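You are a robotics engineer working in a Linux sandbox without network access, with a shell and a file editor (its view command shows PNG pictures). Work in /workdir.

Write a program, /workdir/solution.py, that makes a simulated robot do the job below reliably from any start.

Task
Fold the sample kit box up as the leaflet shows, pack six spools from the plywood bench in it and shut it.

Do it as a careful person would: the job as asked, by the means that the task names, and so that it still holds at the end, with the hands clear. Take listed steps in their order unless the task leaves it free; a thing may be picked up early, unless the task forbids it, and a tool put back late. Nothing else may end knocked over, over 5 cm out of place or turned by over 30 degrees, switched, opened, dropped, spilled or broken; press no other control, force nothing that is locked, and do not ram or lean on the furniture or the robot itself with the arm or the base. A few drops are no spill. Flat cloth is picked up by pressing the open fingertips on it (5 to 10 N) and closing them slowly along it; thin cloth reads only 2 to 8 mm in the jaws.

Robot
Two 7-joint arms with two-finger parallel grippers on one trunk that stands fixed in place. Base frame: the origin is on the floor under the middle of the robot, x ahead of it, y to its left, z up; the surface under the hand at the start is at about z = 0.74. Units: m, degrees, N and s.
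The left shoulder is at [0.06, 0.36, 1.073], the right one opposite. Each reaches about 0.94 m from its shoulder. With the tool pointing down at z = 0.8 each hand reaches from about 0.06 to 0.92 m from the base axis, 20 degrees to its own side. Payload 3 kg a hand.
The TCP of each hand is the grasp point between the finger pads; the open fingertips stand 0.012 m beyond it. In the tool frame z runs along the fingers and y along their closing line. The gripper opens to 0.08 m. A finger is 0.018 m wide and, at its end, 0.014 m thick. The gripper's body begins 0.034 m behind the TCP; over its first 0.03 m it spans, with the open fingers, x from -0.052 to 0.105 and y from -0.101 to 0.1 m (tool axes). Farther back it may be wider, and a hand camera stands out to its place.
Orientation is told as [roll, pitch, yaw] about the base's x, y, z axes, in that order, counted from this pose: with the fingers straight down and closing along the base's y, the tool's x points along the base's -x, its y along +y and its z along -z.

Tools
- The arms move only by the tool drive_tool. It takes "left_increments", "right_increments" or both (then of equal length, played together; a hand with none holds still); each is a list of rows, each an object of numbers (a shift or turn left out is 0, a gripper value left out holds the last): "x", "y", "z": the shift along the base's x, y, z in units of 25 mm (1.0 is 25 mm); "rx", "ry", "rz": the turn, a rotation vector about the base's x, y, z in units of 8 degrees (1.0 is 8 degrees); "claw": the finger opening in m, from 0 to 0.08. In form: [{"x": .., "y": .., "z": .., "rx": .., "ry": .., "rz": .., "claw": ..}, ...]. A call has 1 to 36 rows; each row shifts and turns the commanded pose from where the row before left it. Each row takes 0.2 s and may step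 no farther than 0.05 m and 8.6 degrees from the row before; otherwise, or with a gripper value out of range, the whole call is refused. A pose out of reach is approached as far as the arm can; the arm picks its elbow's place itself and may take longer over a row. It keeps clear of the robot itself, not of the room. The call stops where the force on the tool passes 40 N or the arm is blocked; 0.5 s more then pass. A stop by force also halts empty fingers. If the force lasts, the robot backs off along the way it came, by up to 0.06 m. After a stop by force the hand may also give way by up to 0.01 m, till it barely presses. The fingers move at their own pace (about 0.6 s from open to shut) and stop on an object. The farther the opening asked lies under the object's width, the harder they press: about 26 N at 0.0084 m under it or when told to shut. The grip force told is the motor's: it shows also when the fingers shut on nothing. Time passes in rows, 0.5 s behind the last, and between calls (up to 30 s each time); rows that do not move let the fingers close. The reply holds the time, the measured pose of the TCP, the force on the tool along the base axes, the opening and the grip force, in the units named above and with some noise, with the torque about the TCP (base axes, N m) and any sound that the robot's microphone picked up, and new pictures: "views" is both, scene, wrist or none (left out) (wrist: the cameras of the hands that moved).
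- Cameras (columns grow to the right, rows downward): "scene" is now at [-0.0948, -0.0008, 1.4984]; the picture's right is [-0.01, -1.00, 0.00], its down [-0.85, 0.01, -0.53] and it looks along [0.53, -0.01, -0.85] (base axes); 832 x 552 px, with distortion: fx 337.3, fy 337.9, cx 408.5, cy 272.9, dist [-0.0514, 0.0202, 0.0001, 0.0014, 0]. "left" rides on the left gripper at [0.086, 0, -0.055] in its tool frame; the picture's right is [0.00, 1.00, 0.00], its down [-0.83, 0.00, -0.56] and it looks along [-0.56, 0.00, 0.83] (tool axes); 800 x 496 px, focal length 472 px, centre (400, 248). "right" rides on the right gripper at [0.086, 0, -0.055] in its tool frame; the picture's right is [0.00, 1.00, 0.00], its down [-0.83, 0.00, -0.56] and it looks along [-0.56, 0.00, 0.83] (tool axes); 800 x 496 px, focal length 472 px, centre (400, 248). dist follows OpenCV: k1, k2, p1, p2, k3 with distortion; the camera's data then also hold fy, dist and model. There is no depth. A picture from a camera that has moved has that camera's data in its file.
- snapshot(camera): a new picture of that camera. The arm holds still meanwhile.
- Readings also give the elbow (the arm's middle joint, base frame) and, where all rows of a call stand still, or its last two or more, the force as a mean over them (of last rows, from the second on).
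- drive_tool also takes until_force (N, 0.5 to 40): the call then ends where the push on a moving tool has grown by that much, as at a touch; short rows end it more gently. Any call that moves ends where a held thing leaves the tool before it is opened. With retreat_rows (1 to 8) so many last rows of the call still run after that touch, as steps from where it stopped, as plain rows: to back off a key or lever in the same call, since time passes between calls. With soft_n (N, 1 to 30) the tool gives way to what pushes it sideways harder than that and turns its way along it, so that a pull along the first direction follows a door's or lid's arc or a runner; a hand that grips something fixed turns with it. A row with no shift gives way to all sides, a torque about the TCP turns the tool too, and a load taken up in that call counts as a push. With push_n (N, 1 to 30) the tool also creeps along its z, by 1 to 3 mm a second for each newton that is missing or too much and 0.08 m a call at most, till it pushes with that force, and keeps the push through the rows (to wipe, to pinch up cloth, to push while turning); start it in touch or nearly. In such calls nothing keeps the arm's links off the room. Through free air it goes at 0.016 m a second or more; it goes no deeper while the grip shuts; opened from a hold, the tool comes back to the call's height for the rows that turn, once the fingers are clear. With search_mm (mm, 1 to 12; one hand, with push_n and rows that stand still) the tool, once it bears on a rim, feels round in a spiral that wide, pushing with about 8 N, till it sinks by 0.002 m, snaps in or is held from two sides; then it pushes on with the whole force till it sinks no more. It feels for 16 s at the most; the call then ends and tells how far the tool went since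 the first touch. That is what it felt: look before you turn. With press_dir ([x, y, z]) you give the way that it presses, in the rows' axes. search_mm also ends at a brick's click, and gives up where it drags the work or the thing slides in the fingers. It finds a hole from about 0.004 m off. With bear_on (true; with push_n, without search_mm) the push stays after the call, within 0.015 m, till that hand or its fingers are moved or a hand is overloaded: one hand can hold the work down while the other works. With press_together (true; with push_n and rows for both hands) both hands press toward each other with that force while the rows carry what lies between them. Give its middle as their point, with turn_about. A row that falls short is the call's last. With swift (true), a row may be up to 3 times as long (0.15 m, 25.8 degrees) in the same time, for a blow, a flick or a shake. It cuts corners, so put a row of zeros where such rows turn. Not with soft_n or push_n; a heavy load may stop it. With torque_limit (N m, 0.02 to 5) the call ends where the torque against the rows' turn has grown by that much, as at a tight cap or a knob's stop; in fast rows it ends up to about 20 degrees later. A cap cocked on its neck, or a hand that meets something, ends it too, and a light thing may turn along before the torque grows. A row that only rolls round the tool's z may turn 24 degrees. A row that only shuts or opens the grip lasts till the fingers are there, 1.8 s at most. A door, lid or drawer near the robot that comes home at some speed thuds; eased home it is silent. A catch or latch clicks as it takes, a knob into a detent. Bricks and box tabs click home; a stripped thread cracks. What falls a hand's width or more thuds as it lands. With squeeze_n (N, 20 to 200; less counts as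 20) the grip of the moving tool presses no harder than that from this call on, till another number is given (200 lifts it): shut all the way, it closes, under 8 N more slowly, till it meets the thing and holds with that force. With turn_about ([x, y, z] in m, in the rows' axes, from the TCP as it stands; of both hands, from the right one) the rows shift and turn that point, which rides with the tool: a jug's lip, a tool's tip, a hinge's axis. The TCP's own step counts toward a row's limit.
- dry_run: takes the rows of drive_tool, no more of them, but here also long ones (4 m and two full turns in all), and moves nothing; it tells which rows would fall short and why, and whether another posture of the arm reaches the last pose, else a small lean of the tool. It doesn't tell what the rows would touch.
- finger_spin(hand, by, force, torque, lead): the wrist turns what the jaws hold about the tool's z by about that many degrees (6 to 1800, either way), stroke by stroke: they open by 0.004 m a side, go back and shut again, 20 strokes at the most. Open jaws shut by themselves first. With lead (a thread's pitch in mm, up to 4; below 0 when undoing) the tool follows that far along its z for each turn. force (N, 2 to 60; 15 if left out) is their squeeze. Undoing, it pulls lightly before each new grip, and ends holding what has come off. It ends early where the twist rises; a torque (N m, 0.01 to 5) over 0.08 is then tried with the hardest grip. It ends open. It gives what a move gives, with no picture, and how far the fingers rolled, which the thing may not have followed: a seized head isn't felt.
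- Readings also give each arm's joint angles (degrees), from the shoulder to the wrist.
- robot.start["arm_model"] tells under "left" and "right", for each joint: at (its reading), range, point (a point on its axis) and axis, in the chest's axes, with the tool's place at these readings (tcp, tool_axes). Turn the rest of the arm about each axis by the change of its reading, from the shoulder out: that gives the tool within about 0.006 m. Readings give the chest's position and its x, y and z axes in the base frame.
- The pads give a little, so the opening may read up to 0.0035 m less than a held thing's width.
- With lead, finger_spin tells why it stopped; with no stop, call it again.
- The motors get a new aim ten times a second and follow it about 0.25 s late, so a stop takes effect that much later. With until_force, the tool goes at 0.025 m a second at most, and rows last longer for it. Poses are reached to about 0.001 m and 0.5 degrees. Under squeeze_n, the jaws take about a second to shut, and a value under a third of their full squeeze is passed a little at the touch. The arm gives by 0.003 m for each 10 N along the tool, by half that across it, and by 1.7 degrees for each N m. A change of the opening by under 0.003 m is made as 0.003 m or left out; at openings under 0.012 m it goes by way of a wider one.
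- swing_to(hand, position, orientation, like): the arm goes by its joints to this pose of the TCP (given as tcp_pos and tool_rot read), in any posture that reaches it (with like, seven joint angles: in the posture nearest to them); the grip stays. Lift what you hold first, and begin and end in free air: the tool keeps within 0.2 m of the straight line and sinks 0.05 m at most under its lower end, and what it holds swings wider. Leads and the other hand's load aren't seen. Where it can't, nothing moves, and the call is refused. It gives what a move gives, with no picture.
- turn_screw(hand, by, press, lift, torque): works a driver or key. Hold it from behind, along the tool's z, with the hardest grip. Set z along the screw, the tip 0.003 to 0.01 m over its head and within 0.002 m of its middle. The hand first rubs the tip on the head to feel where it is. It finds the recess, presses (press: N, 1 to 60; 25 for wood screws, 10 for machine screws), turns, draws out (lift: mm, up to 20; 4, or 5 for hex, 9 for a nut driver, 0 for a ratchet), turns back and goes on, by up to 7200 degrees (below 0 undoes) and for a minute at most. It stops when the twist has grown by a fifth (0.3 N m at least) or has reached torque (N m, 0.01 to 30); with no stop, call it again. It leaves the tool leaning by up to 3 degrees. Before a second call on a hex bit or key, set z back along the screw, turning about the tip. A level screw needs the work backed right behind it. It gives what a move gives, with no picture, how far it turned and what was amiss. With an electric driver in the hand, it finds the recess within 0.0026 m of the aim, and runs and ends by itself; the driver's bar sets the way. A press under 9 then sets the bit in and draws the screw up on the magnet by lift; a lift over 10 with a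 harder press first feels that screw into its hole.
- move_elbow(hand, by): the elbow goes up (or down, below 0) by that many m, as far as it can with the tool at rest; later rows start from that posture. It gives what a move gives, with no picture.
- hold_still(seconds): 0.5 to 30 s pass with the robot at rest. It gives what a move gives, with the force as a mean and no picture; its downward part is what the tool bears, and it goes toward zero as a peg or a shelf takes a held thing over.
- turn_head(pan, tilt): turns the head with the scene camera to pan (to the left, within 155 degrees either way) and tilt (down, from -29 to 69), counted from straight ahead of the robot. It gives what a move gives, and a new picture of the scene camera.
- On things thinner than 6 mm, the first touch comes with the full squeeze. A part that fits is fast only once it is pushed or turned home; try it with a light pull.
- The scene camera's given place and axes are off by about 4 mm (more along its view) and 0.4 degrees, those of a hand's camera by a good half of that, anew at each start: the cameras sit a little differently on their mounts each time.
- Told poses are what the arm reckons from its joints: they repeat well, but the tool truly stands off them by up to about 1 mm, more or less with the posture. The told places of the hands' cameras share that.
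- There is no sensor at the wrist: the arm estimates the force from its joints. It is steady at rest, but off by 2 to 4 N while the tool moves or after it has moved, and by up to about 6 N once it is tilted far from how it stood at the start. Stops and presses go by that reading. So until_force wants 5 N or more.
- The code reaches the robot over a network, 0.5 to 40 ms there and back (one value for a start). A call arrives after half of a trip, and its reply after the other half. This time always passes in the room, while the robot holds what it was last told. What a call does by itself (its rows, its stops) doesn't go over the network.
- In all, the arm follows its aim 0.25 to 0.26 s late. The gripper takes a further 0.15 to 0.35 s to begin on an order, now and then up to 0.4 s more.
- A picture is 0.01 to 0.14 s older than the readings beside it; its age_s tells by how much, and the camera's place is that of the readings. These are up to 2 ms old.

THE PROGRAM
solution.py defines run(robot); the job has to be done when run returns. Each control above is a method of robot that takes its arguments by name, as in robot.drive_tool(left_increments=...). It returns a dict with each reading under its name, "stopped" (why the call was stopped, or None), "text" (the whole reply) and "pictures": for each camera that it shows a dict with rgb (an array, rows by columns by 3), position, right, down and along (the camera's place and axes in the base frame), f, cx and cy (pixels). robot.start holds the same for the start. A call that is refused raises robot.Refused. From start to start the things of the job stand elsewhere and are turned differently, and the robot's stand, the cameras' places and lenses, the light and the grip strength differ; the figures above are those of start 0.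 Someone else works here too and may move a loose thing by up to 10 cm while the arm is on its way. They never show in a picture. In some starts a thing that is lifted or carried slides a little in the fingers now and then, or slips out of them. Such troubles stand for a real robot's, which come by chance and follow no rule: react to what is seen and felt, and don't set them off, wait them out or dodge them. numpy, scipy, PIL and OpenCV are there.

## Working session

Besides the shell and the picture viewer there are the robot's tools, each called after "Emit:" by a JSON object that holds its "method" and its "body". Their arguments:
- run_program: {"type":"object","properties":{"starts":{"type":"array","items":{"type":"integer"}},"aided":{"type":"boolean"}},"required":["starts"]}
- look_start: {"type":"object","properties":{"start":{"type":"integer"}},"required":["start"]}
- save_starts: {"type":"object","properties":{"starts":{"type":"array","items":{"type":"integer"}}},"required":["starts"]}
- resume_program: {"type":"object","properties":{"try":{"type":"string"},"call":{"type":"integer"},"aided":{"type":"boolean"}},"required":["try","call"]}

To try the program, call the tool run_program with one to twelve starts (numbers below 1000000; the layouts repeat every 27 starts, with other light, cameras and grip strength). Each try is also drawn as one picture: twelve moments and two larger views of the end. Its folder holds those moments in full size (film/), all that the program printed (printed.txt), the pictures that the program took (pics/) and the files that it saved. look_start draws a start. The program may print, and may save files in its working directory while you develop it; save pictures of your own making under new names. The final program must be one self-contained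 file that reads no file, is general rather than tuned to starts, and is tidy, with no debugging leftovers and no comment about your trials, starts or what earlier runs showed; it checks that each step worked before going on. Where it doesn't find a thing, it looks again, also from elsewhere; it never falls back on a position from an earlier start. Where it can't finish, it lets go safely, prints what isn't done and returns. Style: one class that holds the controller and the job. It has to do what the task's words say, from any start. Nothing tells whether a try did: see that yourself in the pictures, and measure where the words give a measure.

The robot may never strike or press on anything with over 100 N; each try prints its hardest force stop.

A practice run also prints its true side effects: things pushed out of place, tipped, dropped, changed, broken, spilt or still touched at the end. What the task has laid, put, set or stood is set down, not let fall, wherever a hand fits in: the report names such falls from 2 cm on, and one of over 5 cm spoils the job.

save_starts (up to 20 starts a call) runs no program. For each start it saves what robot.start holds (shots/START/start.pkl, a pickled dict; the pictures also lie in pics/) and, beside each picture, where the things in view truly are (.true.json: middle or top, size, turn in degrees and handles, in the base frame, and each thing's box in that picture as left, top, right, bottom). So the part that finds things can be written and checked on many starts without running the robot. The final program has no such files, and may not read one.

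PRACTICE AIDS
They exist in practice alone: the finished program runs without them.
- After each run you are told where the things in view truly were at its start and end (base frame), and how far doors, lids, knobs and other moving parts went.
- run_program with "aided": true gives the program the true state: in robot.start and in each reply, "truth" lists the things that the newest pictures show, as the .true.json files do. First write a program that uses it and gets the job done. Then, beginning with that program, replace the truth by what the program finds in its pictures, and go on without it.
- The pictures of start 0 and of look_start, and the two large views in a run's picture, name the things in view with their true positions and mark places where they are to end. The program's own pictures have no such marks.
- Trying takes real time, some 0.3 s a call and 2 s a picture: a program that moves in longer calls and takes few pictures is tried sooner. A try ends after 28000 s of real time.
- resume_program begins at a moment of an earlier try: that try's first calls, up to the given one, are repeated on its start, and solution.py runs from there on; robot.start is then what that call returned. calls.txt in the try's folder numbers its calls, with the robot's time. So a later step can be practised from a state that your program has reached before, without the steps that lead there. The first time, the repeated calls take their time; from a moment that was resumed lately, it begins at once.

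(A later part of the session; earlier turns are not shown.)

View /workdir/tmp/a.png

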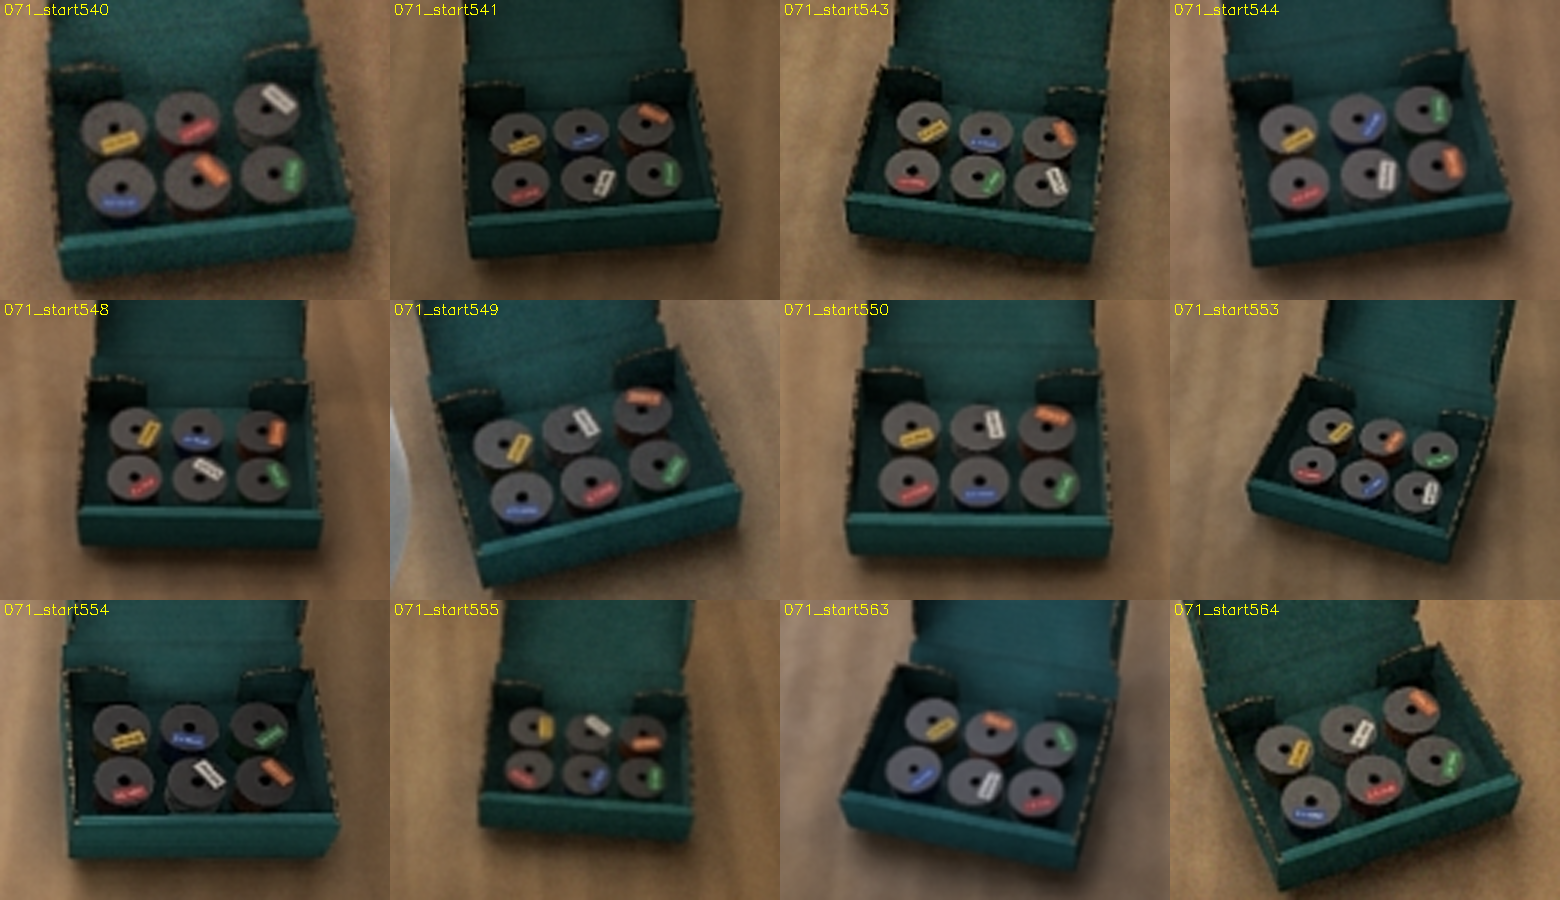

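View /workdir/tmp/b.png

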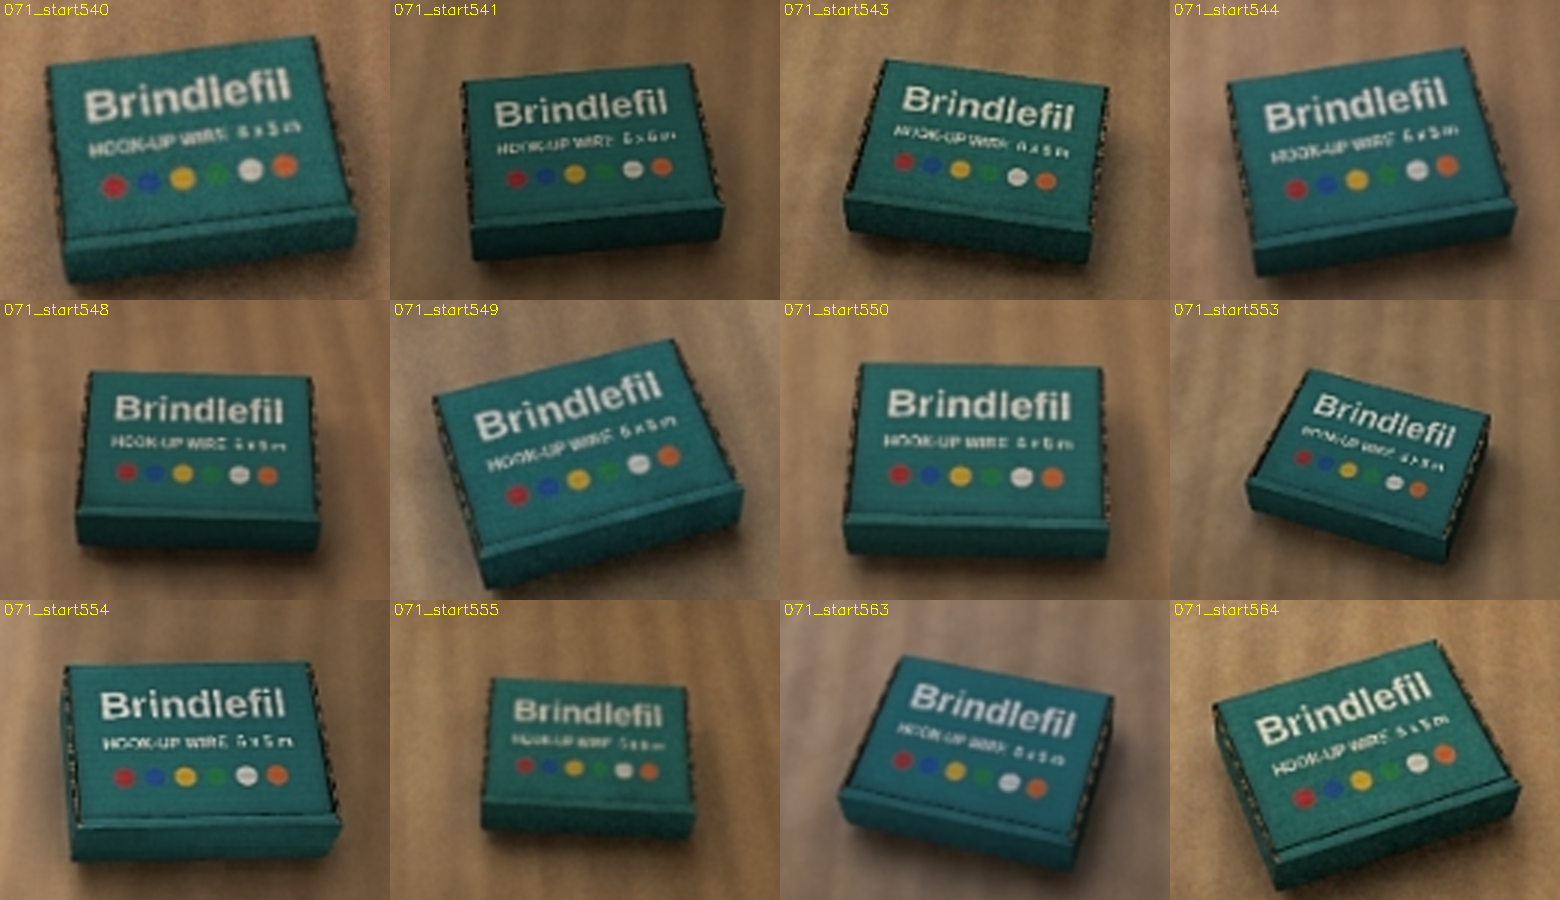

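```bash
cd /workdir && ls runs | tail -15; grep -nE "open\(|np\.load|np\.save|imwrite|imread|pickle|truth|TODO|DEBUG|debug" solution.py | head; grep -nE "#" solution.py | head -80; grep -nE "^(class|def|import|from) " solution.py
```

```text
070_start427
070_start428
070_start429
071_start540
071_start541
071_start543
071_start544
071_start548
071_start549
071_start550
071_start553
071_start554
071_start555
071_start563
071_start564
20:DOWN = np.diag([-1.0, 1.0, -1.0])   # tool axes with the fingers down, closing along y
21:TIP = 12.0                          # fingertips beyond the TCP
22:FINGER = 14.0                       # thickness of a fingertip
23:HALF = 1.35                         # half the card's thickness
25:BENCH = 740.0                       # its height, until it has been felt
26:TEAL = np.array([45, 95, 92])       # the card's print in white light
28:# A hand's aim: the point between its fingertips, its axes, its opening, its travel per row.
40:# ---------------------------------------------------------------- geometry
80:# ---------------------------------------------------------------- the blank
114:# A box state is x, y, z and then one angle a panel; the floor's angle is the box's heading.
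143:    samples = samples[(samples[:, 0] > -162) | (abs(abs(samples[:, 1]) - 52) > 21)]  # the tabs
169:# ---------------------------------------------------------------- pictures
432:# ---------------------------------------------------------------- the arms
440:    limits[3, 0] = 30  # the elbow is straight a little below this
484:# The links as capsules: mount, two shoulder parts, upper arm, elbow, two forearm parts, three
485:# wrist parts, the hand and its camera.
540:# ---------------------------------------------------------------- ways to hold a hand
603:# ---------------------------------------------------------------- the job
609:OPEN_LID = {"back wall": 44, "lid": 5}   # where the raised lid springs back to
610:SLANTS = (40, 30, 20)   # of the hand that folds a wing, the best first
611:ATTEMPTS = (0, 1, 2, 3) * 2   # at each step; the number varies how the work is done
612:GRIP_DEPTH = 13.0       # how far below its top the fingertips take a spool
613:CARRY_HEIGHT = 49.0     # of a carried spool's foot, just over the box's walls
614:PLACES = [(u, v) for u in (27, -23) for v in (52, -52, 0)]   # for the spools, in the box frame
628:        self.spools = []         # base-frame places of the tops of the spools seen last
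629:        self.fetched = self.box[:3]   # where the spool stood that a hand last went for
630:        self.parks = {}          # where each hand's TCP waits between steps
631:        self.postures = {hand: self.joints(hand)[0] for hand in HANDS}   # chosen last for a step
632:        self.shunned = {hand: [] for hand in HANDS}   # postures that have failed in this step
633:        self.leaflet = np.inf    # x of the leaflet's foot
634:        self.rack = np.full(2, np.inf)   # x and y of the near corner of the rack left of the bench
635:        self.script = None       # the rows of a step, while it is only being rehearsed
637:        self.clicks = 0          # of the front's tabs, heard since that wall was last down
639:    # ------------------------------------------------------------ frames and readings
676:    # ------------------------------------------------------------ moving
808:    # ------------------------------------------------------------ choosing postures
898:        between[..., -2:, -2:] = np.inf  # the steps themselves keep the two hands apart
941:    # ------------------------------------------------------------ looking
951:                seen = slice(7 if hand == name else None)  # no camera sees its own wrist
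992:        if hoped and self.clicks >= 2:  # what the tabs lock needs no measuring
1010:    # ------------------------------------------------------------ finding the things
1079:    # ------------------------------------------------------------ the tray
1095:        if level < -1.5:  # the fingers have gone down past the bench's edge
1199:            # The wall's top bears on the ears: only a push close to it creases it fully.
1216:                # Rocking the hand lifts the inner wall, whose tabs drag on the floor.
1290:    # ------------------------------------------------------------ the lid
1485:    # ------------------------------------------------------------ the spools
1496:        eased = self.box.copy()  # a lid that stands steeper than usual gives way to the hand
1653:    # ------------------------------------------------------------ the order of the job
8:import re
9:from collections import namedtuple
10:from itertools import chain, islice, product, takewhile
12:import cv2
13:import numpy as np
14:from scipy.spatial.transform import Rotation
32:class Stopped(Exception):
36:class Failed(Exception):
42:def sin(angle):
46:def cos(angle):
50:def unit(angle):
54:def norm(vectors):
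58:def turn(axis, angle):
65:def turn_between(start, end):
70:def turned(vector):
74:def level_grid(centre, half_size, grain):
82:def blank_panels():
118:def blank_tables(corners=7, spacing=4.0):
151:def panel_frames(state):
162:def edge_points(state, shrink=1.0):
171:def tealness(colours):
177:def make_view(name, picture):
196:def mount(view, error):
203:def project(view, points):
217:def sample(image, pixels, outside=0):
223:def hide(view, balls, radii):
233:def overlap(views, state):
253:def search(views, state, creases):
279:def meets_teal(origin, rays, turns, shifts):
292:def teal_borders(view, state):
314:def border_errors(view, state, reach):
350:def refine(views, state, spread, mounts, mount_spread):
384:def bench_edge(view, start, way, half_width):
393:def spools_in(view, centre, half_size, grain, held=False):
434:def make_arm(start, hand):
448:def forward(arm, joints):
460:def follow(arm, joints, tcp, axes, rounds=2):
472:def postures_for(arm, tcp, axes, count=160):
489:def capsules(arm, joints):
513:def gaps(first, second, first_links, second_links):
527:def hand_room(pose, points):
542:def upright(heading, lean=0, axis=X):
547:def pitched(heading, lean):
552:def across(hand, lean=10):
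557:def fork(hand, tilt=85, heading=0):
562:def front_point(wall, top, inner, along, off=HALF):
570:def lid_point(wall, lid, along, off=0):
576:def behind_lid(hand, wall, out, claw=0):
585:def astride_lid(hand, slope, out, claw=80):
593:def shifted(pose, u=0, v=0, z=0, **changes):
597:def pressing(pose, depth):
617:class BoxPacker:
1789:def run(robot):
```

```bash
cd /workdir && ls -la solution.py && ls -ld runs/071_start540 && ls runs/071_start540 && for d in runs/071_*; do echo "== $d"; cat $d/printed.txt | cut -c1-200 | head -20; done; python3 -m py_compile solution.py && echo compiled
```

```text
-rw-r--r-- 1 agent agent 91214 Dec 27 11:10 solution.py
drwxr-xr-x 4 agent agent 4096 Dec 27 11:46 runs/071_start540
calls.txt
film
film.png
pics
printed.txt
solution.py
== runs/071_start540
While carrying a spool: stopped in row 4 (left hand): the held thing left the tool; the commanded pose is now the measured one
packing spool 2: the spool has slipped out of the grip
While carrying a spool: stopped in row 4 (left hand): the held thing left the tool; the commanded pose is now the measured one
packing spool 5: the spool has slipped out of the grip
The box is folded, packed and shut.
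== runs/071_start541
The box is folded, packed and shut.
== runs/071_start543
The box is folded, packed and shut.
== runs/071_start544
The box is folded, packed and shut.
== runs/071_start548
packing spool 5: the spool could not be brought to its place
The box is folded, packed and shut.
== runs/071_start549
The box is folded, packed and shut.
== runs/071_start550
The box is folded, packed and shut.
== runs/071_start553
The box is folded, packed and shut.
== runs/071_start554
The box is folded, packed and shut.
== runs/071_start555
The box is folded, packed and shut.
== runs/071_start563
packing spool 2: a finger met something
The box is folded, packed and shut.
== runs/071_start564
While carrying a spool: stopped in row 4 (left hand): the held thing left the tool; the commanded pose is now the measured one
packing spool 4: the spool has slipped out of the grip
The box is folded, packed and shut.
compiled
```

```bash
cd /workdir && cmp solution.py runs/071_start540/solution.py && echo "same file as tried"; rm -rf __pycache__
```

```text
same file as tried
```

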